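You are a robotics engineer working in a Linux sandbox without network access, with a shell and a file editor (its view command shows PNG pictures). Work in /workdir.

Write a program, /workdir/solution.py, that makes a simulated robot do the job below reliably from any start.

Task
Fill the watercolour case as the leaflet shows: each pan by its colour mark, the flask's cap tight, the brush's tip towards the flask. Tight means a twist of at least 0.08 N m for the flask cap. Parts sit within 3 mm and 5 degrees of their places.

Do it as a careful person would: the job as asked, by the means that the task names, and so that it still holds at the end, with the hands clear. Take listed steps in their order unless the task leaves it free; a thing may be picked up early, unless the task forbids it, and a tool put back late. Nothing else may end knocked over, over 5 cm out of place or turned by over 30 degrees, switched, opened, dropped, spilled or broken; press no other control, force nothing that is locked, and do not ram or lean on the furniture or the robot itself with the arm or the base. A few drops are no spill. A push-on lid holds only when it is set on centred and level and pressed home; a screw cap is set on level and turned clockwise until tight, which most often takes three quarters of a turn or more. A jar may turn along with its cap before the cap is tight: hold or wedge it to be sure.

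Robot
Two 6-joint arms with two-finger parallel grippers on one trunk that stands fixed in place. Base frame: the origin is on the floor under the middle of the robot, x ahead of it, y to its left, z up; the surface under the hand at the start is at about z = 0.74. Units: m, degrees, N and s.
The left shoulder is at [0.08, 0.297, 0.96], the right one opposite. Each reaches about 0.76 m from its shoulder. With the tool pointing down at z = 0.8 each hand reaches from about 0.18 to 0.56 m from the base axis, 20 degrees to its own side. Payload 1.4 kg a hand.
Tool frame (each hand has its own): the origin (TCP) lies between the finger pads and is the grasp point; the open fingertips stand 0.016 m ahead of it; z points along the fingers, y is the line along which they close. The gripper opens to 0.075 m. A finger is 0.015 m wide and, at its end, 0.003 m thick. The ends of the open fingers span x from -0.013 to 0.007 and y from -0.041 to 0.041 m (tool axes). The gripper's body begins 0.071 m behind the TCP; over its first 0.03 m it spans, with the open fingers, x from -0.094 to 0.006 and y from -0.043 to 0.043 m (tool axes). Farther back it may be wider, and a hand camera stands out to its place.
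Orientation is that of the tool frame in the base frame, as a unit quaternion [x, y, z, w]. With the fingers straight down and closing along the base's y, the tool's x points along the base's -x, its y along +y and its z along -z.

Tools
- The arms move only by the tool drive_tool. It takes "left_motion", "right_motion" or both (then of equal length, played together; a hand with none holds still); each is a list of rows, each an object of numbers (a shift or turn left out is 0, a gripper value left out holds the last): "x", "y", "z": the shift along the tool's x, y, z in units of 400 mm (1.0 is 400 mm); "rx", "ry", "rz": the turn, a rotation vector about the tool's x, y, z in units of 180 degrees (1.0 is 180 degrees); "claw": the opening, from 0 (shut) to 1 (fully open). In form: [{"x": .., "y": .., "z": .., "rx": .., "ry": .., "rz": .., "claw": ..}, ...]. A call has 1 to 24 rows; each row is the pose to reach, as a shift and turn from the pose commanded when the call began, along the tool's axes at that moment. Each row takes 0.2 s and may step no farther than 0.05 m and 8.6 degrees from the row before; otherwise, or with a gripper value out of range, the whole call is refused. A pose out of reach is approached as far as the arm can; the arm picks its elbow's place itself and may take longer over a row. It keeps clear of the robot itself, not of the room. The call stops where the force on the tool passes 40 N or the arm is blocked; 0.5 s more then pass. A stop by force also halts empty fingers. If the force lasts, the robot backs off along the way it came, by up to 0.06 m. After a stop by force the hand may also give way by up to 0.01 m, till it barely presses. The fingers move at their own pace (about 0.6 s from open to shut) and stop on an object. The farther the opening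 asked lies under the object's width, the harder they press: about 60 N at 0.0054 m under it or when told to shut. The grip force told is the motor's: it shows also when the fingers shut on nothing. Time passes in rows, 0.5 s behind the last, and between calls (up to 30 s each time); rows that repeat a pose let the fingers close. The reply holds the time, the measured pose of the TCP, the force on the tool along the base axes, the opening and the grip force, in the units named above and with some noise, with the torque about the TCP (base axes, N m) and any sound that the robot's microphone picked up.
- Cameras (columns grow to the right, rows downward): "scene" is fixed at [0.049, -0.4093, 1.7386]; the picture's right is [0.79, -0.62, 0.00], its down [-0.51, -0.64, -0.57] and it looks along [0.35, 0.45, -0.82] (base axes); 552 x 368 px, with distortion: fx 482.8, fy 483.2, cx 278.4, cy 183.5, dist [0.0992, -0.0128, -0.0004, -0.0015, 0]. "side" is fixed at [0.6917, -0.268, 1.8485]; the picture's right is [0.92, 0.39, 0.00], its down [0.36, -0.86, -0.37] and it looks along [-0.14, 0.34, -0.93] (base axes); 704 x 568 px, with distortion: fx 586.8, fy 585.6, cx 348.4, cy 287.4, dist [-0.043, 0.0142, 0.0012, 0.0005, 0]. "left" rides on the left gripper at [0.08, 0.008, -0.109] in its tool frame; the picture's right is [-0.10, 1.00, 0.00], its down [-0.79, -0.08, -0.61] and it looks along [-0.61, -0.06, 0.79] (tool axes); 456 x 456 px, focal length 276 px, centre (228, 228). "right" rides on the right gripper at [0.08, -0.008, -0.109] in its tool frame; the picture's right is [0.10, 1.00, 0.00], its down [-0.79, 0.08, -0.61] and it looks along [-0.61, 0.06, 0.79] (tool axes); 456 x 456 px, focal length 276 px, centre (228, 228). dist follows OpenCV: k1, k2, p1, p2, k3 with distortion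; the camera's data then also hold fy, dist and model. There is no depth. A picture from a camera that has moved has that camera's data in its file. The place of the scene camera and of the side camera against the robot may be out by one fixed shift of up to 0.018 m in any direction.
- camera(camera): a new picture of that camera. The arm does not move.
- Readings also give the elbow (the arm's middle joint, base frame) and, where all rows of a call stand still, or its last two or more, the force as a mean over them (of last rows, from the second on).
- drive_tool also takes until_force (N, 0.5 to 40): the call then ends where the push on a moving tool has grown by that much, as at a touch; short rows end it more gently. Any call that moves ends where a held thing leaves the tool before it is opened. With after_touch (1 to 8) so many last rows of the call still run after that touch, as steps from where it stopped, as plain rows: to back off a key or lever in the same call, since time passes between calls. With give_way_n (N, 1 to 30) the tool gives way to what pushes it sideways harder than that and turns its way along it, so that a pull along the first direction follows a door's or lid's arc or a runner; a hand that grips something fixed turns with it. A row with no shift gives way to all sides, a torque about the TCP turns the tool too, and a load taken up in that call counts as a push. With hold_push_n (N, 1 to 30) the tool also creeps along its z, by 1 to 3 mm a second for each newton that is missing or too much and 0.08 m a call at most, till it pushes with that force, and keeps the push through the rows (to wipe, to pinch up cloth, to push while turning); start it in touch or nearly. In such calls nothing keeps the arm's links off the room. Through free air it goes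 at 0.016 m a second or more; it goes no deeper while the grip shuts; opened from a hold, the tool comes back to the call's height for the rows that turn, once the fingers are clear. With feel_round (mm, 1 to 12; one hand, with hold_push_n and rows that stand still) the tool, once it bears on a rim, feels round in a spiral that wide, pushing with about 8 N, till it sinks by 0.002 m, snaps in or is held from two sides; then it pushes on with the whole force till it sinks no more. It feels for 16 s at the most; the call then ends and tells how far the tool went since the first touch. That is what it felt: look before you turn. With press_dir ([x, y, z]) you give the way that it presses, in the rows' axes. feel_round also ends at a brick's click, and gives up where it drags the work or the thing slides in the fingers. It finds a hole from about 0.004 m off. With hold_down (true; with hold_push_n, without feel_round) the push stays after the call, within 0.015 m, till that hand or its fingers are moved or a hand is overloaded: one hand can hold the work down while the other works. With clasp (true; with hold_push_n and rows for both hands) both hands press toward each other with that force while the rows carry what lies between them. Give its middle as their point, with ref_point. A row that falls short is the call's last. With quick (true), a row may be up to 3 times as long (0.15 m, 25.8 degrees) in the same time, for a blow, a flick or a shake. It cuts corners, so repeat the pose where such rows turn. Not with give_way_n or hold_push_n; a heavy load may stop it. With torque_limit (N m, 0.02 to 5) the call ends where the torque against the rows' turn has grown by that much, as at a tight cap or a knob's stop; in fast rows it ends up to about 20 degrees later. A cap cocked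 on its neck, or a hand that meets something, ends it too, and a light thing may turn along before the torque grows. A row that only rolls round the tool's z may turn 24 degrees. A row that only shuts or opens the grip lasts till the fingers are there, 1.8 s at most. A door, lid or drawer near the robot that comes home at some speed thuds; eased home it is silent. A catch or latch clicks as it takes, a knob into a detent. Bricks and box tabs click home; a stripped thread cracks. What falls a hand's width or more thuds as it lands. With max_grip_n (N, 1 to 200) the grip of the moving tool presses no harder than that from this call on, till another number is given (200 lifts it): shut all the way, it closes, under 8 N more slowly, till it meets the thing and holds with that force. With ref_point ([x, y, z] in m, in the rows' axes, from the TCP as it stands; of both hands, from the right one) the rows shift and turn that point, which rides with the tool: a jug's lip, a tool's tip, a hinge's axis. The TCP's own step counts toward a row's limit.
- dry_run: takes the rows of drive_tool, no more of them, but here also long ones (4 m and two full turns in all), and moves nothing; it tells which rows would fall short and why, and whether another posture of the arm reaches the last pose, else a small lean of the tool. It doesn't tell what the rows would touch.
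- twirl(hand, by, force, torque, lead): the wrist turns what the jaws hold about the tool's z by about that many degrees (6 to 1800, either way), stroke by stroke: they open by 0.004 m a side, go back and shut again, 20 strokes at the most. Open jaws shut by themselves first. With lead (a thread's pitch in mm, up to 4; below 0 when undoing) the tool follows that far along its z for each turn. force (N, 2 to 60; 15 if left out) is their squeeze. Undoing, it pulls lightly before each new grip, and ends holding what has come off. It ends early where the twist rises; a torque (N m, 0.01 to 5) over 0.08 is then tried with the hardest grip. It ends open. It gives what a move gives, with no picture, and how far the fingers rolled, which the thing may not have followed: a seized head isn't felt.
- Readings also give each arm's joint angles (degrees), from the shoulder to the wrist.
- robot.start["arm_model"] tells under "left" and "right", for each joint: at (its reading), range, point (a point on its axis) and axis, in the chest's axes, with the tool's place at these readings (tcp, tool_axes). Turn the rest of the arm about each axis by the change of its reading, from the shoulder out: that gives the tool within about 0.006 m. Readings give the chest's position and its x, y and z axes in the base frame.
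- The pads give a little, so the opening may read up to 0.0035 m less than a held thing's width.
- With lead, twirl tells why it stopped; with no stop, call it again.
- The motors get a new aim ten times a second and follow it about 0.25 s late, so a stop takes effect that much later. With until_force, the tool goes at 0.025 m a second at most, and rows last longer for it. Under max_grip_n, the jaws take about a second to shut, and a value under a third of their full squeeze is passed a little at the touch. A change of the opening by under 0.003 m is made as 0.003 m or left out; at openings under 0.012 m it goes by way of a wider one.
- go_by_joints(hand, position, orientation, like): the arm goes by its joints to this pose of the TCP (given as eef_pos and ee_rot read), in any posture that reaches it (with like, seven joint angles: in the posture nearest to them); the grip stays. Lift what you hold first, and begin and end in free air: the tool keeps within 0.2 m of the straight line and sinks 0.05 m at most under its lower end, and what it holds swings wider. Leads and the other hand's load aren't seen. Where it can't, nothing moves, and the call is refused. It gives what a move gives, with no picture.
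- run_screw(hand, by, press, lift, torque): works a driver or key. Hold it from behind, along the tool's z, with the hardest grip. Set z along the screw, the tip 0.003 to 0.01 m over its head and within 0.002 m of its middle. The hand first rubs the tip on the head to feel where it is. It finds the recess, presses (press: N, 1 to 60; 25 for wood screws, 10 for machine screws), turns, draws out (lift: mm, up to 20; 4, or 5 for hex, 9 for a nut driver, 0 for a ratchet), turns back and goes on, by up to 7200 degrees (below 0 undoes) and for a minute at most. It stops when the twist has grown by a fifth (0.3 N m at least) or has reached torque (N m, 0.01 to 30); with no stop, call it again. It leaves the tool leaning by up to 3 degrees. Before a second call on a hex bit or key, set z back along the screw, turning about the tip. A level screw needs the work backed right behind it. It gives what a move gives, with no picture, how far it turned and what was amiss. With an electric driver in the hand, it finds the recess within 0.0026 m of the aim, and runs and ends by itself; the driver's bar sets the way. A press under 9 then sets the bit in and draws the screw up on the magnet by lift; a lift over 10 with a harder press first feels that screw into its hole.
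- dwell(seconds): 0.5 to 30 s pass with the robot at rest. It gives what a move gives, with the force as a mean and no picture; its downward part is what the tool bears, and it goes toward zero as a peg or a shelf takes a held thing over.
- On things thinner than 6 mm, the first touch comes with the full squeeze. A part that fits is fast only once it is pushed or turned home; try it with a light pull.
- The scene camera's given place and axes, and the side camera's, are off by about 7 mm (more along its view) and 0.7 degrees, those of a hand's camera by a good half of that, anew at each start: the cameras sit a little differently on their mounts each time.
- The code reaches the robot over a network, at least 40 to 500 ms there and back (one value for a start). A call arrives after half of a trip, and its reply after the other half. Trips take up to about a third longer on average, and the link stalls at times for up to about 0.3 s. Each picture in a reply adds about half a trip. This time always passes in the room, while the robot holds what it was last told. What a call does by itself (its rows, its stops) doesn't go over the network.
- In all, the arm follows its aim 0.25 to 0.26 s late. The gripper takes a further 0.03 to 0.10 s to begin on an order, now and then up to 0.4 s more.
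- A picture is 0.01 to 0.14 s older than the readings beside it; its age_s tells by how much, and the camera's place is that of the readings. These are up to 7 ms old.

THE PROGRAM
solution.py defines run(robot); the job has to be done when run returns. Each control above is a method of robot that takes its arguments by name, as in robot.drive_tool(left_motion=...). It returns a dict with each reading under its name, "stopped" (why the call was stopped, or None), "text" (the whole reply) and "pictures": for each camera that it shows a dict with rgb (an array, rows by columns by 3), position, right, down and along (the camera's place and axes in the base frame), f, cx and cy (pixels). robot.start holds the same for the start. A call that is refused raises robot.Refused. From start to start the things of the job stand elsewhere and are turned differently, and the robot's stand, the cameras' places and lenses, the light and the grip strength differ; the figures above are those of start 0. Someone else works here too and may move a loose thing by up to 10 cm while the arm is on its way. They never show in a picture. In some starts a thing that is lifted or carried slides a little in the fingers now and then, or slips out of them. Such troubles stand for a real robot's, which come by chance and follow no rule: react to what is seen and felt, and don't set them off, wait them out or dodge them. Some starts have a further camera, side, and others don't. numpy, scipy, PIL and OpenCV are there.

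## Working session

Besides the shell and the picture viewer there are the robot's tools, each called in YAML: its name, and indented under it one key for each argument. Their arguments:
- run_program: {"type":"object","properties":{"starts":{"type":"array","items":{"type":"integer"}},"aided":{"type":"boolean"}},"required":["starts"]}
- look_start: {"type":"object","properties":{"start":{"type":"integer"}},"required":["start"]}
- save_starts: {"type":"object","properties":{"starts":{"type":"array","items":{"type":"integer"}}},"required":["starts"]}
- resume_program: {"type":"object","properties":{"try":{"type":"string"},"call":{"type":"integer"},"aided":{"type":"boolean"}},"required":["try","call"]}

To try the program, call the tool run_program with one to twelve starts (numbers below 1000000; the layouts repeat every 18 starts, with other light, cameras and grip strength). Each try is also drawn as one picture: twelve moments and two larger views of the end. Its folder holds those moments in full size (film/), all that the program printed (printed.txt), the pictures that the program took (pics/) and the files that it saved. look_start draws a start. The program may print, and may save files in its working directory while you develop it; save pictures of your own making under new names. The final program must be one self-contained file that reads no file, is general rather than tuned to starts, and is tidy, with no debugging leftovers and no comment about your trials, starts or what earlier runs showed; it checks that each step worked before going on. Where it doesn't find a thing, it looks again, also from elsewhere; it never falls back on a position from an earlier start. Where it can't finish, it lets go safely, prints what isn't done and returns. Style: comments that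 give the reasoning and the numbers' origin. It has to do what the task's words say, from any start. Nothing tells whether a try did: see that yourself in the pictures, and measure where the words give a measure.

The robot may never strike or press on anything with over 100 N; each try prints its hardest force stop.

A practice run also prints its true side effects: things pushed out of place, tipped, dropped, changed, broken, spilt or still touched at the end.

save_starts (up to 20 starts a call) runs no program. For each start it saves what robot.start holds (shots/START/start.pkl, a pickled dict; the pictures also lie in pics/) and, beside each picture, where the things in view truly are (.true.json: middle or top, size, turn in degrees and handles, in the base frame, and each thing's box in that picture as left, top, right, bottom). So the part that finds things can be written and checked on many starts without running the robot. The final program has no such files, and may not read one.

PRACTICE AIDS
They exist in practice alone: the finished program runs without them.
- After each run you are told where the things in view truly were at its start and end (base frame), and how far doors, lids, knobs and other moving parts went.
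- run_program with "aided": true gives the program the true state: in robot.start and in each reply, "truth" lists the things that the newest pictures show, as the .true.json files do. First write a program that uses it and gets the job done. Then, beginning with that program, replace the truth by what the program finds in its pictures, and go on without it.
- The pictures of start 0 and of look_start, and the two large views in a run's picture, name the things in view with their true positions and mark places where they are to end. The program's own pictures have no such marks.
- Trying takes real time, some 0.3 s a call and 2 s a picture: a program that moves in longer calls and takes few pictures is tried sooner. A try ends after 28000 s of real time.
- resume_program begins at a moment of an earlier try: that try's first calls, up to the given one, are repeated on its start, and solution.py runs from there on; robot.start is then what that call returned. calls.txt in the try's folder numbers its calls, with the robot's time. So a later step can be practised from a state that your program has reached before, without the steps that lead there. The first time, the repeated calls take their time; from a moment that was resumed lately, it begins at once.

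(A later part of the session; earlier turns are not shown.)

```bash
cd /workdir; cat parts/p3_models.py parts/p4_hand.py
```

```text
# ---------------------------------------------------------------- the kit, measured in close pictures
# Each thing's frame has its origin under its middle, on the surface that it stands on.

TABLE = 0.74

CASE_HALF, CASE_INNER, FLOOR, RIM = (125 * MM, 85 * MM), (117.9 * MM, 77.9 * MM), 12.4 * MM, 20 * MM
SOCKET, SOCKET_HALF, SOCKET_INNER, SOCKET_TOP = (88 * MM, 30 * MM), (21.5 * MM,) * 2, (16.5 * MM,) * 2, 23.9 * MM

INSERT_HALF, PLATE = (80 * MM, 54 * MM), 6 * MM
POCKETS = [(x * MM, y * MM) for y in (25, -25) for x in (-54, -18, 18, 54)]      # in the leaflet's order
POCKET_HALF = (11 * MM, 16.5 * MM)
MARK_Y, MARK_HALF = 48 * MM, (10.5 * MM, 4 * MM)
INSERT_PLACE = shift(-30 * MM, 18 * MM, FLOOR)            # where its holes lie over the pins
HOLES, HOLE_RADIUS = [(-36 * MM, -1 * MM), (70 * MM, 3 * MM)], 3.1 * MM
TAB_HALF, TAB_TOP = (4 * MM, 12 * MM), 22 * MM

PAN_HALF, PAN_RIM, PAN_TOP, PAINT_HALF = (10.5 * MM, 16 * MM), 14 * MM, 15 * MM, (9.1 * MM, 14.5 * MM)
BAND_HALF, BAND_FOOT, BAND_TOP = (10.6 * MM, 16.1 * MM), 7.2 * MM, 13.2 * MM
FLASK_HALF, SHOULDER, FLASK_TOP, NECK_RADIUS, MOUTH_RADIUS = (16 * MM,) * 2, 38 * MM, 48 * MM, 10.4 * MM, 7.2 * MM
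CAP_RADIUS, CAP_TOP, CAP_SEAT = 14.5 * MM, 14 * MM, 44 * MM

# The brush's frame lies on its axis, halfway along it, with x towards the tip.
BRUSH_PLACE, CRADLES = shift(-17 * MM, -58 * MM, 24 * MM), (-54.5 * MM, 11.7 * MM)
BRUSH_HALF, HANDLE_END, FERRULE_END, BRUSH_ON_REST = (77.5 * MM, 5 * MM), 27.8 * MM, 52 * MM, 17 * MM


def add_walls(edges, centre, outer, inner, top, part, step):
    """The insides of four walls on the case's floor; upright faces are darker than level ones."""
    for out in SIDES:
        edges.side((*centre, top), inner, out, UP, 'red', part, [faces(-out)], step=step)
        edges.side((*centre, FLOOR), inner, out, -out, 'red', part, [faces(-out)], step=step, trim=3 * MM)
        half = np.where(out[:2], np.subtract(outer, inner) / 2, outer)
        edges.box((*(centre + out[:2] * np.add(outer, inner) / 2), (top + FLOOR) / 2), (*half, (top - FLOOR) / 2))


def case_edges():
    edges = Edges().rectangle((0, 0, RIM), CASE_HALF, True, 'red', 'rim', step=6 * MM, trim=7 * MM)
    add_walls(edges, (0, 0), CASE_HALF, CASE_INNER, RIM, 'walls', 8 * MM)
    add_walls(edges, SOCKET, SOCKET_HALF, SOCKET_INNER, SOCKET_TOP, 'socket', 3 * MM)
    for out in SIDES:
        edges.side((0, 0, 2.7 * MM), CASE_HALF, out, UP, 'red', 'foot', [faces(out)], step=12 * MM, trim=7 * MM)
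        edges.side((*SOCKET, SOCKET_TOP), SOCKET_HALF, out, UP, 'red', 'socket', [faces(out)], trim=3 * MM)
        edges.side((*SOCKET, FLOOR), SOCKET_HALF, out, out, 'red', 'socket', [faces(out)], trim=3 * MM)
    return edges.done()


def insert_edges():
    edges = Edges().rectangle((0, 0, PLATE), INSERT_HALF, True, 'blue', 'outline', trim=6 * MM, step=4 * MM)
    for x, y in POCKETS:
        edges.rectangle((x, y, PLATE), POCKET_HALF, False, 'blue', 'pockets', step=4 * MM)
        edges.rectangle((x, np.sign(y) * MARK_Y, PLATE + 0.3 * MM), MARK_HALF, False, 'white', 'marks', step=4 * MM)
    for x, y in HOLES:
        edges.circle((x, y, PLATE), HOLE_RADIUS, False, 'blue', 'holes', 12)
    return edges.box((0, 0, (TAB_TOP + PLATE) / 2), (TAB_HALF[0] + MM, TAB_HALF[1] + MM, (TAB_TOP - PLATE) / 2 + MM)).done()


def pan_edges():
    """The paint stands 1 mm proud of a white rim; below that a painted band runs round the white body."""
    edges, spacing = Edges(), dict(trim=2 * MM, step=2.5 * MM)
    for out in SIDES:
        edges.side((0, 0, PAN_RIM), PAINT_HALF, out, out, 'white', 'paint', [out], **spacing)
        edges.side((0, 0, BAND_TOP), BAND_HALF, out, UP - out, 'white', 'rim', [out], **spacing)
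        edges.side((0, 0, PAN_TOP), PAINT_HALF, out, out, 'white', 'paint', [-out, out + 0.8 * UP], **spacing)
        edges.side((0, 0, PAN_RIM), PAN_HALF, out, -out, 'white', 'rim', [-out, out + 0.8 * UP], **spacing)
        edges.side((0, 0, BAND_FOOT), BAND_HALF, out, -UP, 'white', 'band', [faces(out, 0.35)], **spacing)
        edges.side((0, 0, 1 * MM), PAN_HALF, out, UP, 'white', 'foot', [faces(out, 0.35)], **spacing)
    return edges.done()


def flask_edges():
    """The corners are rounded, so the outline lies some tenths of a millimetre inside the full size."""
    edges = Edges().rectangle((0, 0, SHOULDER), (15.8 * MM,) * 2, True, 'blue', 'shoulder', trim=3 * MM)
    for out in SIDES:
        edges.side((0, 0, 1.3 * MM), FLASK_HALF, out, UP, 'cold', 'body', [faces(out)], trim=3 * MM)
        for aside in (np.cross(UP, out), np.cross(out, UP)):
            corner = (out + aside) * 15.5 * MM
            edges.line(corner + 4 * MM * UP, corner + 34 * MM * UP, -aside - out, 'cold', 'body', [faces(out), -aside])
    edges.circle(FLASK_TOP * UP, MOUTH_RADIUS, False, 'blue', 'neck', 24)
    edges.circle(FLASK_TOP * UP, NECK_RADIUS, True, 'blue', 'neck', 24, lambda out: [faces(out)])
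    return edges.box((0, 0, 43 * MM), (9 * MM, 9 * MM, 4 * MM)).done()


def cap_edges():
    """The outline only: on the near side the top's edge and the ribs' upper ends look alike. The smooth
    top is 0.5 mm narrower than the ribs."""
    edges = Edges().circle(CAP_TOP * UP, CAP_RADIUS - 0.5 * MM, True, 'white', 'top', 48, lambda out: [0.2 * UP - out])
    return edges.circle(0 * UP, CAP_RADIUS - 0.2 * MM, True, 'white', 'foot', 48, lambda out: [faces(out, 0.3)]).done()


def brush_edges():
    """As seen from along its z; the handle tapers over its last 14 mm to a radius of 2.7 mm. Its flanks
    are shaded, so that it looks 0.3 mm a side thinner than it is."""
    edges, end, radius = Edges(), BRUSH_HALF[0], BRUSH_HALF[1] - 0.3 * MM
    for s in (1, -1):
        edges.line((14 * MM - end, s * radius, 0), (HANDLE_END, s * radius, 0), (0, -s, 0), 'crimson', 'handle', step=4 * MM)
        edges.line((-end, s * 2.7 * MM, 0), (14 * MM - end, s * radius, 0), (0, -s, 0), 'crimson', 'handle')
    across = dict(step=0.5 * MM, trim=0)
    edges.line((HANDLE_END, -2 * MM, 4.8 * MM), (HANDLE_END, 2 * MM, 4.8 * MM), (-1, 0, 0), 'crimson', 'ferrule', **across)
    edges.line((FERRULE_END, -2 * MM, 4.3 * MM), (FERRULE_END, 2 * MM, 4.3 * MM), (-1, 0, 0), 'white', 'ferrule', **across)
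    return edges.line((-end, -MM, 2.5 * MM), (-end, MM, 2.5 * MM), (1, 0, 0), 'crimson', 'end', **across).done()


def finger_edges(gap):
    """The fingers' outlines against a bright ground, in the tool's frame."""
    edges = Edges()
    for s in (1, -1):
        def at(x, out, z):
            return np.array([x * MM, s * (gap / 2 + out * MM), z * MM])
        back = [at(6, 3.4, 12.5), at(6, 5.7, -1), at(6, 7.7, -12), at(6, 10.6, -19), at(6, 16.4, -33)]
        for a, b in zip(back, back[1:]):
            edges.line(a, b, (0, s, 0), 'red', 'back', (), 1.5 * MM, 0)
        edges.line(at(-6, 0.1, 15.8), at(-25.5, 0.55, -4.1), (0, -s, 0), 'red', 'face', (), 1.5 * MM, 0)
        edges.line(at(5.5, 0.6, 16.2), at(5.5, 1.6, 16.2), (1, 0, 1), 'red', 'tip', (), 0.3 * MM, 0)
    edges.done().when[:] = -UP            # the camera is behind the tips
    return edges


def finger_hulls(gap):
    """Each finger as two convex pieces: a triangular plate, straight on the camera's side, that thickens upward."""
    sections = [(16.5, -6, 3), (-15, -36, 8.5), (-71, -88, 32)]          # z, x of the slanted edge, thickness
    return [np.array([(x * MM, s * (gap / 2 + out * MM), z * MM) for z, far, thick in pair
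                      for x, out in ((6.5, 0), (6.5, thick), (far, 0), (far, 3))])
            for s in (1, -1) for pair in zip(sections, sections[1:])]


class Kind:
    """A kind of thing: its edges, its size, the boxes that fingers must keep off, how it is searched for
    (in which channel, at what height and cell size) and after which turn it looks the same. A part named
    as telling shows which end is which."""

    def __init__(self, edges, half, height, solids, channel, top, cell, period=np.pi, telling=None):
        self.edges, self.half, self.height = edges, np.array(half), height
        self.solids = solids or [((0, 0, height / 2), (*half, height / 2))]
        self.channel, self.top, self.cell, self.period, self.telling = channel, top, cell, period, telling
        ticks = [np.linspace(-h, h, 2 + int(h / (6 * MM))) for h in half]
        self.footprint = np.array(list(itertools.product(*ticks, [0.0])))

    def yaws(self, span):
        """Turns within span either way, so close that no edge is more than a cell off."""
        step = 1.5 * self.cell / norm(self.half)
        count = int(min(span, self.period / 2) / step + 0.5)
        return np.arange(-count, count + 1) * step


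CASE_SOLIDS = (case_edges().boxes + [((x, BRUSH_PLACE[1, 3], 18 * MM), (3 * MM, 8 * MM, 6.3 * MM)) for x in CRADLES]
               + [(apply(INSERT_PLACE, (*hole, 6 * MM)), (2.6 * MM, 2.6 * MM, 6 * MM)) for hole in HOLES])
TAB_SOLID = ((0, 0, (TAB_TOP + PLATE) / 2), (*TAB_HALF, (TAB_TOP - PLATE) / 2))
FLASK_SOLIDS = [((0, 0, SHOULDER / 2), (*FLASK_HALF, SHOULDER / 2)), ((0, 0, FLASK_TOP / 2), (9 * MM, 9 * MM, FLASK_TOP / 2))]
# The brush's rest, in the frame of the brush that lies on it: a plate and two notched blocks.
REST_SOLIDS = [(np.array(centre) * MM, np.array(half) * MM) for centre, half in (
    ((-8, 0, -14.5), (45, 16, 2.5)), ((-41, 0, -7), (3, 9, 6)), ((25, 0, -7), (3, 9, 6)))]

CASE = Kind(case_edges(), CASE_HALF, SOCKET_TOP, CASE_SOLIDS, 'red', RIM, 4 * MM, telling='socket')
INSERT = Kind(insert_edges(), INSERT_HALF, PLATE, [TAB_SOLID], 'white', PLATE, 2.5 * MM, telling='holes')
PAN = Kind(pan_edges(), PAN_HALF, PAN_TOP, None, 'white', PAN_RIM, 1 * MM)
FLASK = Kind(flask_edges(), FLASK_HALF, FLASK_TOP, FLASK_SOLIDS, 'blue', SHOULDER, 1.5 * MM, np.pi / 2)
CAP = Kind(cap_edges(), (CAP_RADIUS,) * 2, CAP_TOP, None, 'white', CAP_TOP, 1.5 * MM, 1e-9)
BRUSH = Kind(brush_edges(), BRUSH_HALF, BRUSH_HALF[1], [((0, 0, 0), (*BRUSH_HALF, BRUSH_HALF[1]))],
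             'crimson', 0.0, 2 * MM, 2 * np.pi, 'ferrule')
REST = Kind(None, (53 * MM, 16 * MM), 0.0, REST_SOLIDS, None, None, None)


# ---------------------------------------------------------------- one arm with its camera

class Calibration:
    """What lies between an arm's readings and the truth: an offset for each joint, the camera's place on
    its mount and the table's height. It is found from views of the case, which is known to stand level
    on the table, and from the look of the fingers."""

    # The task names errors of 2 to 6 degrees at the tool, and about 4 mm and 0.4 degrees at the mount.
    SPREAD = np.r_[[1.5 * DEG] * 6, [4 * MM] * 3, [0.5 * DEG] * 3, 4 * MM]
    PLAY = 0.12 * DEG            # the joints' backlash, which no offset accounts for

    def __init__(self, side, given_mount):
        self.side, self.given_mount = side, given_mount
        self.values, self.gain = np.zeros(13), np.ones(3)
        self.views, self.fingers, self.anchors = [], None, {}

    @property
    def mount(self):
        return from_vec(self.values[6:12]) @ self.given_mount

    def tool(self, q):
        """True pose of the tool at these joint readings."""
        return shift(z=self.values[12]) @ forward(self.side, q + self.values[:6])

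    def readings(self, T):
        """Joint readings at which the tool truly is at T."""
        return joints_for(self.side, shift(z=-self.values[12]) @ T) - self.values[:6]

    def solve(self):
        """Least squares over the views (joint readings, fit, number of the case's place at the time)."""
        places = {place: self.tool(q) @ self.mount @ fit.T for q, fit, place in self.views}
        places = {place: flat(*T[:2, 3], TABLE, yaw_of(T)) for place, T in places.items()}
        size = 13 + 3 * len(places)
        for iteration in range(8):
            normal, right = np.eye(size), np.zeros(size)
            normal[:13, :13] = np.diag(self.SPREAD ** -2)
            right[:13] = -self.values / self.SPREAD ** 2
            terms = []
            for q, fit, place in self.views:
                frames = [shift(z=self.values[12]) @ F for F in joint_frames(self.side, q + self.values[:6])]
                back, column = inv(frames[6] @ self.mount @ fit.T), 13 + 3 * list(places).index(place)
                J = np.zeros((6, size))
                for joint, axis in enumerate((5, 4, 4, 4, 3, 5)):
                    J[:, joint] = adjoint(back @ frames[joint])[:, axis]
                J[:, 6:12], J[:3, 12] = adjoint(back @ frames[6]), back[:3, 2]
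                J[:, column:column + 3] = -np.eye(6)[:, (0, 1, 5)]
                terms.append((J, to_vec(back @ places[place]), fit.covariance() + self.PLAY ** 2 * J[:, :6] @ J[:, :6].T))
            if self.fingers:
                J = np.zeros((6, size))
                J[:, 6:12] = np.eye(6)
                terms.append((J, to_vec(inv(self.mount @ self.fingers.T)), self.fingers.covariance()))
            for place in self.anchors.keys() & places.keys():      # where the other arm has seen the case
                column = 13 + 3 * list(places).index(place)
                miss = to_vec(inv(places[place]) @ self.anchors[place])[[0, 1, 5]]
                terms.append((np.eye(size)[column:column + 3], miss, np.diag([5 * MM, 5 * MM, 1 * DEG]) ** 2))
            for J, miss, covariance in terms:
                weight = np.linalg.inv(covariance)
                if iteration > 2:          # by now a view that still disagrees is a wrong one
                    weight /= 1 + miss @ weight @ miss / 20
                normal += J.T @ weight @ J
                right += J.T @ weight @ miss
            step = np.linalg.solve(normal, right)
            self.values = self.values + step[:13]
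            places = {place: T @ flat(x, y, 0, yaw)
                      for (place, T), (x, y, yaw) in zip(places.items(), step[13:].reshape(-1, 3))}
        self.misses = np.array([miss for _, miss, _ in terms if len(miss) == 6])


class Hand:
    """Moves one arm in true poses. The rows of a call count from the last command, so that is kept here."""

    # Friction leaves each joint about this far short of its command, so it is led by as much.
    LEAD = np.array([0.2, 0.7, 0.5, 0.35, 0.3, 0.35]) * DEG
    FULL_GAP = 0.075
    BODY_ROW = 312               # the gripper's body fills the hand camera's picture from here down

    def __init__(self, robot, side):
        self.robot, self.side = robot, side
        self.outward = 1 if side == 'left' else -1
        self.take(robot.dwell(seconds=0.5))
        self.command, self.astray = self.read, False
        given = Picture(robot.camera(camera=side)['pictures'][side]).given
        self.calibration = Calibration(side, inv(self.read) @ given)

    def take(self, reply):
        self.reply = reply
        self.read = pose(Rotation.from_quat(reply[self.side + '_ee_rot']).as_matrix(), reply[self.side + '_eef_pos'])
        self.q, self.gap = joints_for(self.side, self.read), reply[self.side + '_finger_gap']

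    def call(self, control, **arguments):
        """Use a control that leaves the command unknown."""
        self.take(control(**arguments))
        self.command, self.astray = self.read, True

    @property
    def pose(self):
        return self.calibration.tool(self.q)

    def azimuth(self, p):
        return np.arctan2(*(np.asarray(p)[:2] - ARM_BASE[self.side][:2])[::-1])

    def margin(self, T):
        """Angle to the nearest joint limit at one true pose or a stack of them."""
        q = self.calibration.readings(T)
        return np.minimum(q - JOINT_LOW, JOINT_HIGH - q).min(-1)

    def drive(self, commands, gap=None, **options):
        """Send the commands (poses as read) in as few calls as may be. False if the arm was stopped."""
        steps = []
        for T in commands:          # a row may step 0.05 m and 8.6 degrees
            last = steps[-1] if steps else self.command
            change = to_vec(inv(last) @ T)
            count = 1 + int(max(norm(change[:3]) / 0.048, norm(change[3:]) / (8 * DEG)))
            steps += [between(last, T, (k + 1) / count) for k in range(count)]
        while steps:
            batch, steps = steps[:20], steps[20:]          # 20 rows stay under half a turn
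            rows = [dict(zip(('x', 'y', 'z', 'rx', 'ry', 'rz'),
                             map(float, to_vec(inv(self.command) @ T).round(7) / np.repeat((0.4, np.pi), 3))))
                    for T in batch]
            if gap is not None:
                rows[0]['claw'] = float(np.clip(gap / self.FULL_GAP, 0, 1))
            self.take(self.robot.drive_tool(**{self.side + '_motion': rows}, **options))
            if self.reply['stopped']:
                self.command, self.astray = self.read, True
                return False
            self.command = batch[-1]
        return True

    def fingers(self, gap):
        self.drive([self.command], gap)

    def follow(self, path, gap=None, **options):
        """Go along true poses, each joint led by its friction in the way that it has to move."""
        commands, before = [], self.q
        for q in self.calibration.readings(np.array(path)):
            lead = self.LEAD * np.clip((q - before) / (0.15 * DEG), -1, 1)
            commands.append(forward(self.side, np.clip(q + lead, JOINT_LOW, JOINT_HIGH)))
            before = q
        return self.drive(commands + commands[-1:], gap, **options)

    def move(self, *goals, speed=0.1, gap=None, **options):
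        """In straight lines through the goals at about that many metres a second; a row takes 0.2 s."""
        path = [self.pose]
        for T in goals:
            start = path[-1]
            change = to_vec(inv(start) @ T)
            count = 1 + int(max(norm(change[:3]), 0.25 * norm(change[3:])) / (0.2 * speed))
            path += [between(start, T, (k + 1) / count) for k in range(count)]
        return self.follow(path[1:], gap, **options)

    def lifted(self, T, rise):
        """T raised; where that would overstretch the arm it is also drawn towards the shoulder."""
        inward = unit(ARM_BASE[self.side][:2] - T[:2, 3])
        raised = np.array([shift(*inward * back, max(rise, 0.0)) @ T for back in np.arange(0, 0.1, 0.004)])
        return raised[np.argmax(self.margin(raised) >= min(self.margin(T), 10 * DEG) - 1e-6)]

    def rise(self, by, speed=0.1):
        """Straight up into free air, where go_by_joints can make a lost command known again."""
        done = self.move(self.lifted(self.pose, by), speed=speed)
        if self.astray:
            T = self.read
            try:
                self.take(self.robot.go_by_joints(
                    hand=self.side, position=T[:3, 3].tolist(), like=list(self.reply[self.side + '_joint angles']),
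                    orientation=Rotation.from_matrix(T[:3, :3]).as_quat().tolist()))
                self.command, self.astray = T, False
            except self.robot.Refused:
                pass
        return done

    def route(self, T, height):
        """A way to T with evenly turning joints and with the TCP at that height or above."""
        start = self.pose
        ends = [self.lifted(end, height - end[2, 3]) for end in (start, T)]
        q = self.calibration.readings(np.array(ends))
        count = 1 + int(max(abs(q[1] - q[0]).max() / (7 * DEG), norm(ends[1][:3, 3] - ends[0][:3, 3]) / 0.035))
        across = [self.calibration.tool(q[0] + (q[1] - q[0]) * k / count) for k in range(count + 1)]
        across = [self.lifted(step, height - step[2, 3]) for step in across]
        up, down = ([between(a, b, share) for share in np.linspace(0, 1, 2 + int(norm(a[:3, 3] - b[:3, 3]) / 0.02))[1:-1]]
                    for a, b in ((start, ends[0]), (ends[1], T)))
        path = up + across + down + [T]
        return [b for a, b in zip([start] + path, path) if norm(to_vec(inv(a) @ b)) > 1e-4] or [T]

    def travel(self, T, height=TABLE + 0.1, gap=None):
        if self.astray:
            self.rise(0.03)
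        return self.follow(self.route(T, height), gap)

    def look(self):
        """A picture from the hand, with the fingers masked and the camera's true pose in T."""
        picture = Picture(self.robot.camera(camera=self.side)['pictures'][self.side], self.calibration)
        picture.clear[self.BODY_ROW:] = 0
        for hull in finger_hulls(self.gap):       # an unknown mount may be off by 7 mm, or 14 pixels
            picture.cover(apply(inv(self.calibration.mount), hull), 2 if self.calibration.fingers else 14)
        return picture
```

```bash
cd /workdir; cat parts/p5_find.py
```

```text
# ---------------------------------------------------------------- finding things

# The paints as the hand cameras show them, against a grey table, in the leaflet's order.
PAINTS = {'yellow': (215, 182, 42), 'orange': (200, 105, 42), 'red': (185, 55, 55), 'purple': (132, 75, 166),
          'blue': (55, 85, 172), 'green': (58, 132, 62), 'brown': (98, 62, 42), 'black': (48, 48, 51)}
TABLE_GREY = 70.0
KINDS = {'case': CASE, 'insert': INSERT, 'flask': FLASK, 'cap': CAP, 'brush': BRUSH, 'rest': REST,
         **dict.fromkeys(PAINTS, PAN)}


def patch(centre, half):
    return np.array([(centre[0] + x * half[0], centre[1] + y * half[1], centre[2])
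                     for x in (-1, -0.5, 0, 0.5, 1) for y in (-1, -0.5, 0, 0.5, 1)])


def paint_distances(colour):
    """How unlike each paint a colour is. Shade scales a paint by a quarter or so, glare adds white to it."""
    distances = []
    for paint in np.array(list(PAINTS.values()), float):
        scatter = np.eye(3) * (4 + 0.04 * norm(paint)) ** 2 + np.outer(paint, paint) * 0.22 ** 2 + 25.0 ** 2
        distances.append((colour - paint) @ np.linalg.solve(scatter, colour - paint))
    return np.sqrt(distances)


def looks_right(picture, kind, fit):
    """Whether the thing inside the fitted edges has the colour of its kind; a pan's paint is noted."""
    spots = {CASE: patch((0, 0, FLOOR), (0.11, 0.07)), INSERT: patch((0, 0, PLATE), (0.072, 0.005)),
             PAN: patch((0, 0, PAN_TOP), (0.006, 0.011)), FLASK: patch((0, 0, SHOULDER), (0.014, 0.014)),
             CAP: patch((0, 0, CAP_TOP), (0.008, 0.008)), BRUSH: patch((-0.02, 0, 0), (0.04, 0.003))}[kind]
    if kind is CASE:       # the floor may be covered by the insert, the rim never is
        spots = CASE.edges.points[CASE.edges.parts == 'rim'] * (0.97, 0.96, 1)
    colour = picture.colour(apply(fit.T, spots))
    if colour is None:
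        return False
    red, green, blue = fit.colour = colour
    if kind is PAN:
        fit.unlike = dict(zip(PAINTS, paint_distances(colour)))
        return min(fit.unlike.values()) < 4
    white = colour.min() > max(0.68 * colour.max(), 70)
    return {CASE: red > 1.45 * blue, INSERT: white, CAP: white, FLASK: blue > 1.15 * red, BRUSH: red > 1.8 * green}[kind]


def is_named(name, fit):
    """Whether a pan's paint is about as like that one as any other."""
    return name not in PAINTS or fit.unlike[name] < min(fit.unlike.values()) + 1.2


def facing(T):
    """The brush's frame rolled so that its z points to the camera: it looks the same from all sides."""
    eye = inv(T)[:3, 3]
    return T @ turn('x', np.arctan2(-eye[1], eye[2]))


def fit_thing(picture, kind, T, slack=(8 * MM, 0.2), unsure=None, reaches=(4, 2.5, 1.5, 1.5)):
    """Fit a thing near T (camera frame). slack is the doubt about its place and turn in its own plane,
    unsure that about its height and tilt, which by default is the camera's own."""
    height, tilt = unsure or ((1.5 * MM, 0.5 * DEG) if picture.calibration.fingers else (15 * MM, 3 * DEG))
    sigma = np.array([slack[0], slack[0], height, tilt, tilt, slack[1]])
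    if kind is BRUSH:
        T = facing(T)
    fit = fit_edges(picture, kind.edges, T, sigma, reaches)
    fit.world = picture.T @ fit.T
    if kind is BRUSH:
        axis = fit.world[:3, 0]
        fit.world = flat(*fit.world[:3, 3], np.arctan2(axis[1], axis[0])) @ turn('y', -np.arcsin(axis[2]))
        fit.T = inv(picture.T) @ fit.world
    return fit


def agrees(fit, part, least=0.6):
    good, count = fit.parts.get(part, (0, 0))
    return count >= 5 and good >= least * count


def spot(picture, kind, guess, span, turns=np.pi, keep=2):
    """All convincing fits of that kind within span and turns of the guess (base frame), the best first."""
    fits = []
    for T in search_edges(picture, kind, inv(picture.T) @ guess, span, kind.yaws(turns), keep):
        big = kind in (CASE, INSERT)
        fit = fit_thing(picture, kind, T, reaches=(6, 4, 2.5, 1.5, 1.5) if big else (2.5, 1.5, 1.5))
        if big and turns > np.pi / 2:           # their outlines fit either way round
            twin = fit_thing(picture, kind, fit.T @ turn('z', np.pi))
            fit = max(fit, twin, key=lambda f: np.dot(f.parts.get(kind.telling, (0, 0)), (2, -1)))
        if kind.telling and turns > np.pi / 2 and not agrees(fit, kind.telling):
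            continue
        if fit.share > 0.7 and fit.whole > (0.25 if big or kind is BRUSH else 0.6) and looks_right(picture, kind, fit):
            fits.append(fit)
    return sorted(fits, key=lambda f: -f.count * f.share)


def viewpoints(hand, target, heights, row=125):
    """Poses within easy reach from which the target shows at that row, above the fingertips. They keep
    short of x = 0.62 m, as the leaflet stands behind the things. Each comes with a cost."""
    found = []
    for height, swing, lean, side_lean in itertools.product(
            heights, np.arange(-70, 71, 17.5) * DEG, np.arange(0, 38, 7.5) * DEG, (-14 * DEG, 0, 14 * DEG)):
        T = tool_pose((0, 0, height), hand.azimuth(target) + swing, lean, side_lean)
        camera = T @ hand.calibration.mount
        ray = camera[:3, :3] @ (0, (row - 228) / 276, 1)
        distance = (target[2] - camera[2, 3]) / ray[2]
        T[:2, 3] = target[:2] - (camera[:3, 3] + distance * ray)[:2]
        if hand.margin(T) > 10 * DEG and 0.15 < T[0, 3] < 0.62 and hand.outward * T[1, 3] > -0.17:
            found.append((distance + 0.15 * (lean + abs(side_lean)) + 0.05 * abs(swing), T))
    return sorted(found, key=lambda entry: entry[0])


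class Scene:
    """Both hands, and where each thing was last seen."""

    HIGH = 1.0         # from this height a pan is 15 pixels wide, and eight views cover an arm's reach
    SCAN = [(50, 0.25, 0), (5, 0.25, 0), (-40, 0.25, 0), (-45, 0.38, 10), (-5, 0.38, 10), (35, 0.38, 10),
            (15, 0.5, 24), (-25, 0.5, 24)]        # azimuth outward, distance from the arm's base, lean

    def __init__(self, robot):
        self.hands = [Hand(robot, 'left'), Hand(robot, 'right')]
        self.at, self.case_moves = {}, 0
        self.placed = set()          # the things that sit in their places, and so go where the case goes
        self.places = {'insert': INSERT_PLACE, **{name: INSERT_PLACE @ shift(*xy) for name, xy in zip(PAINTS, POCKETS)},
                       'flask': shift(*SOCKET, FLOOR), 'cap': shift(*SOCKET, FLOOR + CAP_SEAT), 'brush': BRUSH_PLACE}

    def set_case(self, T):
        self.at['case'] = level(T)
        self.at.update({name: self.at['case'] @ self.places[name] for name in self.placed})

    def bodies(self, *but):
        """Corners of what may hide the case or the insert."""
        found = []
        for name, T in self.at.items():
            kind = KINDS[name]
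            if name not in (*but, 'case', 'rest'):
                found += [apply(T, box_corners(*solid)) for solid in kind.solids]
                found += [apply(T, box_corners((0, 0, PLATE / 2), (*kind.half, PLATE / 2)))] * (kind is INSERT)
        return found

    def post(self, hand, azimuth, distance, lean=0):
        heading = hand.outward * azimuth * DEG
        p = ARM_BASE[hand.side][:2] + distance * np.array([np.cos(heading), np.sin(heading)])
        return tool_pose((*p, self.HIGH), heading, lean * DEG)

    def use(self, hand):
        """Get the other hand out of the way."""
        for other in self.hands:
            rest = self.post(other, *self.SCAN[0])
            if other is not hand and norm(other.pose[:3, 3] - rest[:3, 3]) > 0.04:
                other.travel(rest, TABLE + 0.14)

    def nearer(self, name):
        return min(self.hands, key=lambda hand: norm(self.at[name][:2, 3] - ARM_BASE[hand.side][:2]))

    def scan(self, swing=0):
        """Pictures of the whole table. Most of what they show is its dark grey top, which sets each
        camera's brightness and colour balance."""
        pictures = []
        for hand in self.hands[::-1]:
            self.use(hand)
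            for azimuth, distance, lean in self.SCAN:
                hand.travel(self.post(hand, azimuth + swing, distance, lean), TABLE + 0.14, Hand.FULL_GAP)
                pictures.append(hand.look())
            own = [picture.raw[:180:4, ::4] for picture in pictures[-len(self.SCAN):]]
            hand.calibration.gain = TABLE_GREY / np.median(own, (0, 1, 2))
        return pictures

    @staticmethod
    def sightings(pictures, kind, z=TABLE):
        """Fits of that kind anywhere on the table in these pictures, the best first."""
        fits = []
        for picture in pictures:
            ray = picture.T[:3, :3] @ picture.rays((228, 130))
            middle = picture.T[:3, 3] + ray * (z - picture.T[2, 3]) / ray[2]
            for fit in spot(picture, kind, flat(*middle, 0), 0.3, keep=10 if kind is PAN else 3):
                fit.quality = fit.share * fit.whole - norm(fit.T[:3, 3])
                if 0.12 < fit.world[0, 3] < 0.9 and abs(fit.world[1, 3]) < 0.72:
                    fits.append(fit)
        return sorted(fits, key=lambda f: -f.quality)

    def note(self, pictures, names):
        """Take the places of these things from a scan; those that it doesn't show are forgotten."""
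        for name in names:
            self.at.pop(name, None)
        for name in ('case', 'insert', 'flask', 'cap', 'brush'):
            if name in names:
                fits = self.sightings(pictures, KINDS[name], TABLE + BRUSH_ON_REST * (name == 'brush'))
                for fit in [fit for fit in fits if not self.taken(name, fit)][:1]:
                    self.at[name] = level(fit.world)
        if 'brush' in self.at:
            self.at.setdefault('rest', self.at['brush'])
        wanted = [name for name in PAINTS if name in names]
        if wanted:
            groups = []          # the sightings of one pan each
            for fit in self.sightings(pictures, PAN):
                same = [group for group in groups if norm(group[0].world[:2, 3] - fit.world[:2, 3]) < 0.022]
                if same:
                    same[0].append(fit)
                elif not self.taken(wanted[0], fit):
                    groups.append([fit])
            # Glare makes a paint look like another in one view or two, but no two pans have the same.
            cost = np.array([[np.mean(np.sort([fit.unlike[name] for fit in group])[:2]) for name in wanted]
                             for group in groups]).reshape(-1, len(wanted))
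            quality = np.array([group[0].quality for group in groups])[:, None]
            for k, n in zip(*linear_sum_assignment(np.minimum(cost, 5) - 3 * quality)):
                if cost[k, n] < 3.5:
                    self.at[wanted[n]] = level(groups[k][0].world)

    def taken(self, name, fit):
        """Whether another small thing is known to be where this fit is."""
        return any(norm(T[:2, 3] - fit.world[:2, 3]) < 0.015 for other, T in self.at.items()
                   if other != name and KINDS[other] in (PAN, FLASK, CAP))

    def see_case(self, picture, span=0.04):
        """Find the case in the picture, also where it has been pushed aside."""
        fits = spot(picture.without(self.bodies()), CASE, self.at['case'], span, 8 * DEG, 4)
        if not fits:
            fits = spot(picture, CASE, self.at['case'], 0.15)
            self.case_moves += bool(fits)
        if fits:
            self.set_case(flat(*fits[0].world[:2, 3], TABLE, yaw_of(fits[0].world)))
        return fits[0] if fits else None

    def view_case(self, hand):
        """A look at the whole case."""
        self.use(hand)
        for _, T in viewpoints(hand, self.at['case'][:3, 3], TABLE + np.array([0.17, 0.24]))[:40:13]:
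            hand.travel(T, gap=Hand.FULL_GAP)
            if self.see_case(hand.look()):
                return True
        return False

    def learn_from_case(self, hand, picture):
        fit = self.see_case(picture)
        if fit and fit.share > 0.8:
            hand.calibration.views.append((picture.q, fit, self.case_moves))
            hand.calibration.solve()
            self.set_case(flat(*(picture.T @ fit.T)[:2, 3], TABLE, yaw_of(picture.T @ fit.T)))

    def calibrate(self, count):
        """Each hand looks at the case in postures as unlike as may be. The nearer one goes first and
        tells the other where the case is, as no view shows an offset of the first joint."""
        first = self.nearer('case')
        for hand in sorted(self.hands, key=lambda hand: hand is not first):
            self.use(hand)
            if hand is not first:
                hand.calibration.anchors[self.case_moves] = self.at['case']
            views = viewpoints(hand, self.at['case'][:3, 3], TABLE + np.array([0.11, 0.17, 0.24]))
            choices = [T for cost, T in views if cost < views[0][0] + 0.2]
            q = joints_for(hand.side, np.array(choices)) * (1, 1, 0.7, 0.7, 1, 0.3)
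            chosen = [0]
            while len(chosen) < count:
                chosen.append(norm(q[:, None] - q[chosen]).min(1).argmax())
            for k in chosen[:1] + sorted(chosen[1:], key=lambda k: q[k, 5]):
                hand.travel(choices[k], gap=Hand.FULL_GAP)
                self.learn_from_case(hand, hand.look())
            self.see_fingers(hand)

    def see_fingers(self, hand, gap=0.035):
        """The dark fingers show best in front of the case's bright floor; they tell where the camera sits."""
        outline = box_corners((0, 0, RIM), (*CASE_INNER, 0))

        def spill(T):
            """How far the fingers reach beyond the floor, as the camera sees it."""
            eye, points = (apply(inv(self.at['case']) @ T, p) for p in (hand.calibration.mount[:3, 3], finger_edges(gap).points))
            behind = eye + (points - eye) * (RIM - eye[2]) / (points - eye)[:, 2:]
            return (abs(behind[:, :2]) - CASE_INNER).max()

        views = viewpoints(hand, self.at['case'][:3, 3], TABLE + np.array([0.1, 0.13, 0.17]), row=235)
        for _, T in sorted(views, key=lambda view: view[0] + 10 * max(spill(view[1]), -0.02))[:12:4]:
            hand.travel(T, gap=gap)
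            picture = hand.look()
            picture.clear[:] = 0
            floor = picture.project(apply(inv(picture.T) @ self.at['case'], outline))
            cv2.fillConvexPoly(picture.clear, cv2.convexHull(np.rint(floor).astype(np.int32)), 1)
            fit = fit_edges(picture, finger_edges(hand.gap), inv(hand.calibration.mount),
                            np.repeat((5 * MM, 0.4 * DEG), 3), (10, 6, 3, 1.5, 1.5))
            if fit.share > 0.8 and fit.count > 70 and agrees(fit, 'tip'):
                fit.information += np.diag(np.repeat((0, (0.2 * DEG) ** -2), 3))
                hand.calibration.fingers = fit
                hand.calibration.solve()
                return

    def survey(self):
        """Find everything, and learn the arms' errors on the way."""
        names = [name for name in KINDS if name != 'rest']
        for swing in (0, 20, -20):
            pictures = self.scan(swing)
            if 'case' not in self.at:
                self.note(pictures, ['case'])
            if 'case' in self.at:
                if not all(hand.calibration.views for hand in self.hands):
                    self.calibrate(7)
                self.note(pictures, [name for name in names if name not in self.at])
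            if all(name in self.at for name in names):
                break

    def see_base(self, picture, place, hidden=()):
        """Bring the case's pose up to date from a close picture, by whichever of case and insert tells
        better where that place in it is. They have 0.5 mm of play between them."""
        found = []
        for name in ('case', 'insert') if 'insert' in self.placed else ('case',):
            view = picture.without(self.bodies(*(['insert'] if name == 'insert' else [])) + list(hidden))
            guesses = search_edges(view, KINDS[name], inv(picture.T) @ self.at[name], 0.02, KINDS[name].yaws(4 * DEG), 1)
            for T in [inv(picture.T) @ self.at[name]] + guesses:
                fit = fit_thing(view, KINDS[name], T, reaches=(8, 5, 2.5, 1.5, 1.5))
                if fit.share > 0.7 and fit.count >= 25:
                    offset = inv(INSERT_PLACE) if name == 'insert' else np.eye(4)
                    J = adjoint(inv(offset @ place))[:2]
                    on_insert = abs(place[:2, 3] - INSERT_PLACE[:2, 3]).max() < 0.06
                    doubt = np.sqrt(np.trace(J @ fit.covariance() @ J.T)) + 0.5 * MM * ((name == 'insert') != on_insert)
                    found.append((doubt / fit.share ** 2, level(fit.world @ offset)))
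        doubt, T = min(found, key=lambda entry: entry[0], default=(np.inf, None))
        if doubt < 3 * MM:
            self.set_case(T)
        return doubt < 3 * MM

    def see(self, picture, name, span, turns):
        """Update the place of a loose thing from this picture."""
        kind = KINDS[name]
        for fit in spot(picture, kind, level(self.at[name]), span, turns, 2 + int(span / 0.02)):
            if is_named(name, fit) and (span < 0.03 or not self.taken(name, fit)):
                self.at[name] = level(fit.world)
                return True
        return False

    def see_askew(self, picture, name, span=0.012):
        """Update the pose of a thing that may be tilted, or higher or lower than was thought."""
        kind, near = KINDS[name], inv(picture.T) @ level(self.at[name])
        starts = [near] + search_edges(picture, kind, near, span, kind.yaws(10 * DEG), 2)
        tips = [np.eye(4)] + [turn(axis, s * np.arcsin(PLATE / 2 / kind.half[k])) for k, axis in enumerate('yx') for s in (1, -1)]
        top = shift(z=kind.top)
        fits = [fit_thing(picture, kind, T @ top @ tip @ inv(top), (3 * MM, 0.1), (3 * MM, 5 * DEG), (3, 2, 1.5, 1.5))
                for T in starts for tip in tips]
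        fit = max(fits, key=lambda fit: fit.count * fit.share)
        if fit.share > 0.5 and fit.count >= 15 and looks_right(picture, kind, fit) and is_named(name, fit):
            self.at[name] = fit.world
            return fit
        return None

    def search(self, hand, name):
        """Look for a thing that is no longer where it was: from above that place, then everywhere."""
        for _, T in viewpoints(hand, self.at[name][:3, 3], TABLE + np.array([0.17, 0.22]))[:30:20]:
            hand.travel(T, gap=Hand.FULL_GAP)
            if self.see(hand.look(), name, 0.16, np.pi):
                return True
        for swing in (0, 20):
            self.note(self.scan(swing), [name])
            if name in self.at:
                return True
        return False
```

```bash
cd /workdir; cat parts/p6_plan.py
```

```text
# ---------------------------------------------------------------- choosing grasps, free spots and ways

FINGERTIP, TIP_HALF = 16 * MM, 6 * MM        # the tips' flat ends lie this far ahead of the TCP


def grasp_pose(tips, heading, lean):
    """The tool with the middle of its pads over the point tips, and its lowest corner at that point's height."""
    T = tool_pose((0, 0, 0), heading, lean)
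    T[:2, 3] = tips[:2] - 11 * MM * T[:2, 2]
    T[2, 3] = tips[2] + FINGERTIP * np.cos(lean) + TIP_HALF * abs(np.sin(lean))
    return T


class Grasps:
    """Ways to hold a kind of thing, as tool poses in its frame. The fingers always close square on its
    sides, but they may lean in their own plane, which adds reach at the cost of a flatter view."""

    def __init__(self, options, leans=range(-10, 41, 5)):
        rows = [(grasp_pose(np.array(tips) * MM, heading * DEG, lean * DEG), roll * DEG, width * MM, lean,
                 cost + (lean / 22) ** 2 + (roll / 40) ** 2) for tips, heading, width, cost, roll in options for lean in leans]
        self.upright, rolls, self.width, self.lean, self.cost = map(np.array, zip(*rows))
        self.taken = np.array([turn('x', roll) for roll in rolls]) @ self.upright     # a round handle can be taken from aside


def square_options(height, half, long_cost=0.0):
    return [((0, 0, height), heading, 2 * half[heading % 180 == 0] / MM, long_cost * (heading % 180 == 0), 0)
            for heading in (0, 90, 180, 270)]


WALL_MIDDLE, WALL = np.add(CASE_HALF, CASE_INNER) / 2 / MM, (CASE_HALF[0] - CASE_INNER[0]) / MM
GRASPS = {
    # A pan's foot goes 6 mm into its pocket, the flask's 11.5 mm into its socket.
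    PAN: Grasps(square_options(5.5, PAN_HALF, 0.3)),
    FLASK: Grasps(square_options(18, FLASK_HALF)),
    INSERT: Grasps(square_options(PLATE / MM + 2.5, TAB_HALF, 1.0)),
    CAP: Grasps([((0, 0, 3.5), heading, 2 * CAP_RADIUS / MM, 0, 0) for heading in range(0, 360, 30)]),
    # Between the notches of the rest and of the cradles, or by the ferrule where that is nearer.
    BRUSH: Grasps([((x, 0, -depth), heading, 10, (x > 20) + (depth < 6), roll) for x in (-14, -4, 6, 47) for depth in (7, 4.5)
                   for heading in (0, 180) for roll in range(-60, 61, 10)], range(-10, 41, 10)),
    # The case is dragged by a wall, best near the wall's middle.
    CASE: Grasps([((*xy, FLOOR / MM + 1.5), heading + back, WALL, (norm(xy) / 110) ** 2, 0) for s in (1, -1) for back in (0, 180)
                  for heading, spots in ((0, [(x, s * WALL_MIDDLE[1]) for x in range(-100, 101, 25)]),
                                         (90, [(s * WALL_MIDDLE[0], y) for y in range(-60, 61, 30)])) for xy in spots]),
}


@functools.cache
def gripper_points(gap):
    """Points on the fingers, the gripper's body and the camera, and the extra room that each should have."""
    fingers = []
    for z in (16, 12, 8, 4, 0, -5, -10, -16, -24, -34, -46, -60):
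        far, thick = np.interp(-z, (-16, 15, 71), (-6, -36, -88)), np.interp(-z, (-16, 1, 19, 43, 71), (3, 5.7, 10.6, 20, 32))
        for share in np.linspace(0, 1, 7):
            fingers += [(6 + share * (far - 6), s * (gap / MM / 2 + out), z) for s in (1, -1) for out in (0, thick + share * (3 - thick))]
    body = list(itertools.product(np.linspace(-94, 6, 6), np.linspace(-43, 43, 5), (-71, -101)))
    camera = list(itertools.product((52, 80, 108), (-30, 0, 30), (-88, -110, -135)))
    return np.array(fingers + body + camera) * MM, np.r_[np.zeros(len(fingers)), np.full(len(body + camera), 6 * MM)]


def strain(hand, T, least=2.5 * DEG):
    """A cost for tool poses that grows near the joints' limits and is endless beyond them or across the
    middle. The elbow's last 50 degrees give only 5 cm of reach, so they count for less."""
    q = hand.calibration.readings(T)
    margin = np.minimum((q - JOINT_LOW) * (1, 1, 0.55, 1, 1, 1), JOINT_HIGH - q).min(-1)
    allowed = (margin > least) & (hand.outward * T[..., 1, 3] > -0.19)
    return np.where(allowed, (np.maximum(0, 28 * DEG - margin) / (14 * DEG)) ** 2, np.inf)


def room(poses, half, points):
    """For each level pose of a rectangle, its distance from the nearest of the points."""
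    local = np.einsum('pji,pnj->pni', poses[:, :2, :2], points[None, :, :2] - poses[:, None, :2, 3])
    return norm(np.maximum(abs(local) - half, 0)).min(1)


def slide(start, end, late=0.0):
    """Level poses from start to end; the turn begins only after the share late of the way."""
    way, angle = end[:3, 3] - start[:3, 3], wrap(yaw_of(end) - yaw_of(start))
    shares = np.linspace(0, 1, 3 + int((norm(way) + 0.15 * abs(angle)) / 0.012))
    return np.array([flat(*start[:3, 3] + way * min(1, share / (1 - late / 2)),
                          yaw_of(start) + angle * max(0, (share - late) / (1 - late))) for share in shares])


class Hold:
    """A way to take a thing: the tool's pose in its frame as it is taken and as it is to be put down at goal."""

    def __init__(self, name, hand, grasps, k, goal, cost):
        self.name, self.kind, self.hand, self.goal, self.cost = name, KINDS[name], hand, goal, cost
        self.taken, self.grasp, self.width = grasps.taken[k], grasps.upright[k], grasps.width[k]
        self.expected = self.grasp
        self.opening = self.width + 7 * MM          # 3.5 mm a side frees the thing and spares its neighbours

    @property
    def pose(self):
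        """Where the held thing is."""
        return self.hand.pose @ inv(self.grasp)


class Planner(Scene):
    """What can be reached, and what is in the way."""

    SMALL = (PAN, FLASK, CAP)          # these can be set aside
    STEEPEST = {INSERT: 25, PAN: 25, FLASK: 25, CAP: 0, BRUSH: 35}      # lean for putting in; the wrist twirls about z

    def distances(self, points, but):
        """How far each point is from the table and the things, leaving out the one named."""
        least = points[:, 2] - TABLE + 3 * MM
        for name, at in self.at.items():
            if name != but and norm(at[:2, 3] - points[0, :2]) < 0.3:
                local = apply(inv(at), points)
                for centre, half in KINDS[name].solids:
                    least = np.minimum(least, norm(np.maximum(abs(local - centre) - half, 0)))
        return least

    def clearance(self, T, gap, but):
        points, extra = gripper_points(round(gap, 3))
        return (self.distances(apply(T, points), but) - extra).min()

    def variants(self, name):
        """The thing's place in the case, in each of the turns at which it fits."""
        count = {PAN: 2, FLASK: 4, CAP: 12}.get(KINDS[name], 1)
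        return np.array([self.places[name] @ turn('z', 2 * np.pi * k / count) for k in range(count)])

    def costs(self, hand, name, goals, final):
        """For each grasp the cost of taking the thing, and for each goal and grasp that of putting it there."""
        grasps = GRASPS[KINDS[name]]
        usable = abs(grasps.lean) <= (self.STEEPEST[KINDS[name]] if final else 90)
        above = shift(z=0.02) @ goals[..., None, :, :] @ grasps.upright
        putting = (2 * strain(hand, above, 10 * DEG) if final else strain(hand, above)) + grasps.cost
        if final and name == 'cap':
            # The TCP lies behind the wrist's axis, so a twirl needs most reach as it passes zero roll.
            at = above.reshape(-1, *above.shape[-3:])[:, 0, :3, 3]
            middles = np.array([tool_pose(p, hand.azimuth(p)) for p in at])
            putting = putting + 2 * strain(hand, middles, 12 * DEG).reshape(*goals.shape[:-2], 1)
        return strain(hand, self.at[name] @ grasps.taken), np.where(usable, putting, np.inf)

    def plan(self, name, goals, final, goal_costs=0.0):
        """The best Hold that takes the thing from where it is to one of the goals, or None."""
        grasps, best = GRASPS[KINDS[name]], None
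        total = np.array([sum(self.costs(hand, name, goals, final)) + np.reshape(goal_costs, (-1, 1)) for hand in self.hands])
        for flat_index in np.argsort(total, None)[:600]:
            h, g, k = np.unravel_index(flat_index, total.shape)
            if total[h, g, k] >= (best.cost if best else np.inf):
                break
            hold = Hold(name, self.hands[h], grasps, k, goals[g], total[h, g, k])
            gap = min(self.clearance(self.at[name] @ hold.taken, hold.opening, name),
                      self.clearance(hold.goal @ hold.grasp, hold.opening, name))
            hold.cost += max(0, 5 * MM - gap) / (2 * MM)
            if gap > 1 * MM and (best is None or hold.cost < best.cost):
                best = hold
        return best

    def footprints(self, but=()):
        return {name: apply(T, KINDS[name].footprint) for name, T in self.at.items() if name not in (*but, *self.placed)}

    def blockers(self, name, poses, margin):
        """The things nearer than margin to this one in any of these poses, and nearer than they are now."""
        half, now = KINDS[name].half, self.at[name][None]
        return [other for other, points in self.footprints([name]).items()
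                if room(poses, half, points).min() < (margin if KINDS[other] in self.SMALL
                                                      else min(margin / 2, 0.7 * room(now, half, points)[0]))]

    def toll(self, blockers):
        """Setting a small thing aside takes a while; the others stay where they are."""
        return sum(1.0 if KINDS[name] in self.SMALL else 50.0 for name in blockers)

    def free_spots(self, name, keep_off):
        """Poses on the table within easy reach, with room for the fingers all round, and the cost of each."""
        kind, now = KINDS[name], self.at[name]
        z = TABLE + BRUSH_HALF[1] * (kind is BRUSH)
        turns = (0,) if kind is CAP else np.arange(0, 360 if kind.telling else 180, 30) * DEG
        spots = np.array([flat(x, y, z, yaw) for x in np.arange(0.29, 0.54, 0.04) for y in np.arange(-0.52, 0.53, 0.04) for yaw in turns])
        fixed = [points for other, points in self.footprints([name]).items() if kind is not INSERT or KINDS[other] not in self.SMALL]
        space = room(spots, kind.half, np.concatenate(fixed + keep_off))
        near_edge = (spots[:, 0, 3] - abs(spots[:, 0, :2]) @ kind.half) < 0.24        # the table may begin there
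        cost = 3 * norm(spots[:, :2, 3] - now[:2, 3]) + 40 * np.maximum(0, 0.04 - space) + np.where(near_edge, np.inf, 0)
        if kind is INSERT:
            cost += sum(room(spots, kind.half, points) < 0.02 for other, points in self.footprints().items() if KINDS[other] in self.SMALL)
        use = (space > 0.018) & np.isfinite(cost)
        return spots[use], cost[use]

    def ease(self, name, spots):
        """For each spot, the cost of going on from there into the case."""
        grasps, goals = GRASPS[KINDS[name]], self.at['case'] @ self.variants(name)
        return np.min([(strain(hand, spots[:, None] @ grasps.taken) + self.costs(hand, name, goals, True)[1].min(0)).min(1)
                       for hand in self.hands], 0)

    def work_cost(self, cases):
        """For each pose of the case, how hard the steps that remain would be."""
        total = np.zeros(len(cases))
        for name in self.places.keys() & self.at.keys() - self.placed:
            goals = cases[:, None] @ self.variants(name)[:1 if name == 'cap' else None]
            costs = [self.costs(hand, name, goals, True) for hand in self.hands]
            direct = np.min([(taking + putting).min((1, 2)) for taking, putting in costs], 0)
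            afresh = np.min([putting.min((1, 2)) for _, putting in costs], 0)
            weight = 0.4 if name in PAINTS else 1.0
            total += weight * np.minimum(np.minimum(direct, afresh + (8 if name == 'brush' else 3)), 40)
        return total

    def case_route(self):
        """The way to a place where both arms work on the case with their fingers about upright, and what
        stands in that way; None if it is well enough where it is."""
        now = self.at['case']
        ends = np.array([flat(x, y, TABLE, yaw_of(now) + angle * DEG) for x in (0.36, 0.39, 0.42) for y in (-0.08, -0.05, -0.02, 0.01, 0.04)
                         for angle in range(-100, 101, 10)])
        ends = ends[ends[:, 0, 3] - abs(ends[:, 0, :2]) @ CASE_HALF > 0.225]       # a corner may overhang a little
        cost = self.work_cost(ends) + np.array([abs(wrap(yaw_of(end) - yaw_of(now))) for end in ends])
        farthest = max(0.70, now[0, 3] + abs(now[0, :2]) @ CASE_HALF + 2 * MM)      # the leaflet stands behind
        best = (self.work_cost(now[None])[0] - 1.5, None, [])
        for k in np.argsort(cost):
            for late in (0.0, 0.5) if cost[k] < best[0] else ():
                way = slide(now, ends[k], late)
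                blockers = self.blockers('case', way, 0.02)
                total = cost[k] + self.toll(blockers) + 0.1 * late
                if total < best[0] and (way[:, 0, 3] + abs(way[:, 0, :2]) @ CASE_HALF).max() < farthest:
                    best = (total, way, blockers)
        return best[1:]

    def case_handle(self, way):
        """The Hold on a wall with which the case gets farthest along the way, and how far that is."""
        grasps, options = GRASPS[CASE], []
        for hand in self.hands:
            strains = strain(hand, way[:, None] @ grasps.taken)
            counts = np.cumprod(np.isfinite(strains), 0).sum(0)
            options += [(grasps.cost[k] + 0.5 * strains[:count, k].mean() + 0.5 * strains[0, k] - 8 * count / len(way), hand, k, count)
                        for k, count in enumerate(counts) if count > 1]
        for cost, hand, k, count in sorted(options, key=lambda option: option[0]):
            hold = Hold('case', hand, grasps, k, way[count - 1], cost)
            hold.opening = 0.022
            if self.clearance(way[0] @ hold.taken, hold.opening + 4 * MM, 'case') > 3 * MM and self.wall_free(hold):
                return hold, way[:count]
        return None, None

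    @staticmethod
    def wall_free(hold):
        """Whether the fingers miss the socket, the cradles and the other walls."""
        points = apply(hold.taken, gripper_points(round(hold.opening, 3))[0])
        return all(norm(np.maximum(abs(points - centre) - half, 0)).min() > 3 * MM for centre, half in CASE.solids)
```

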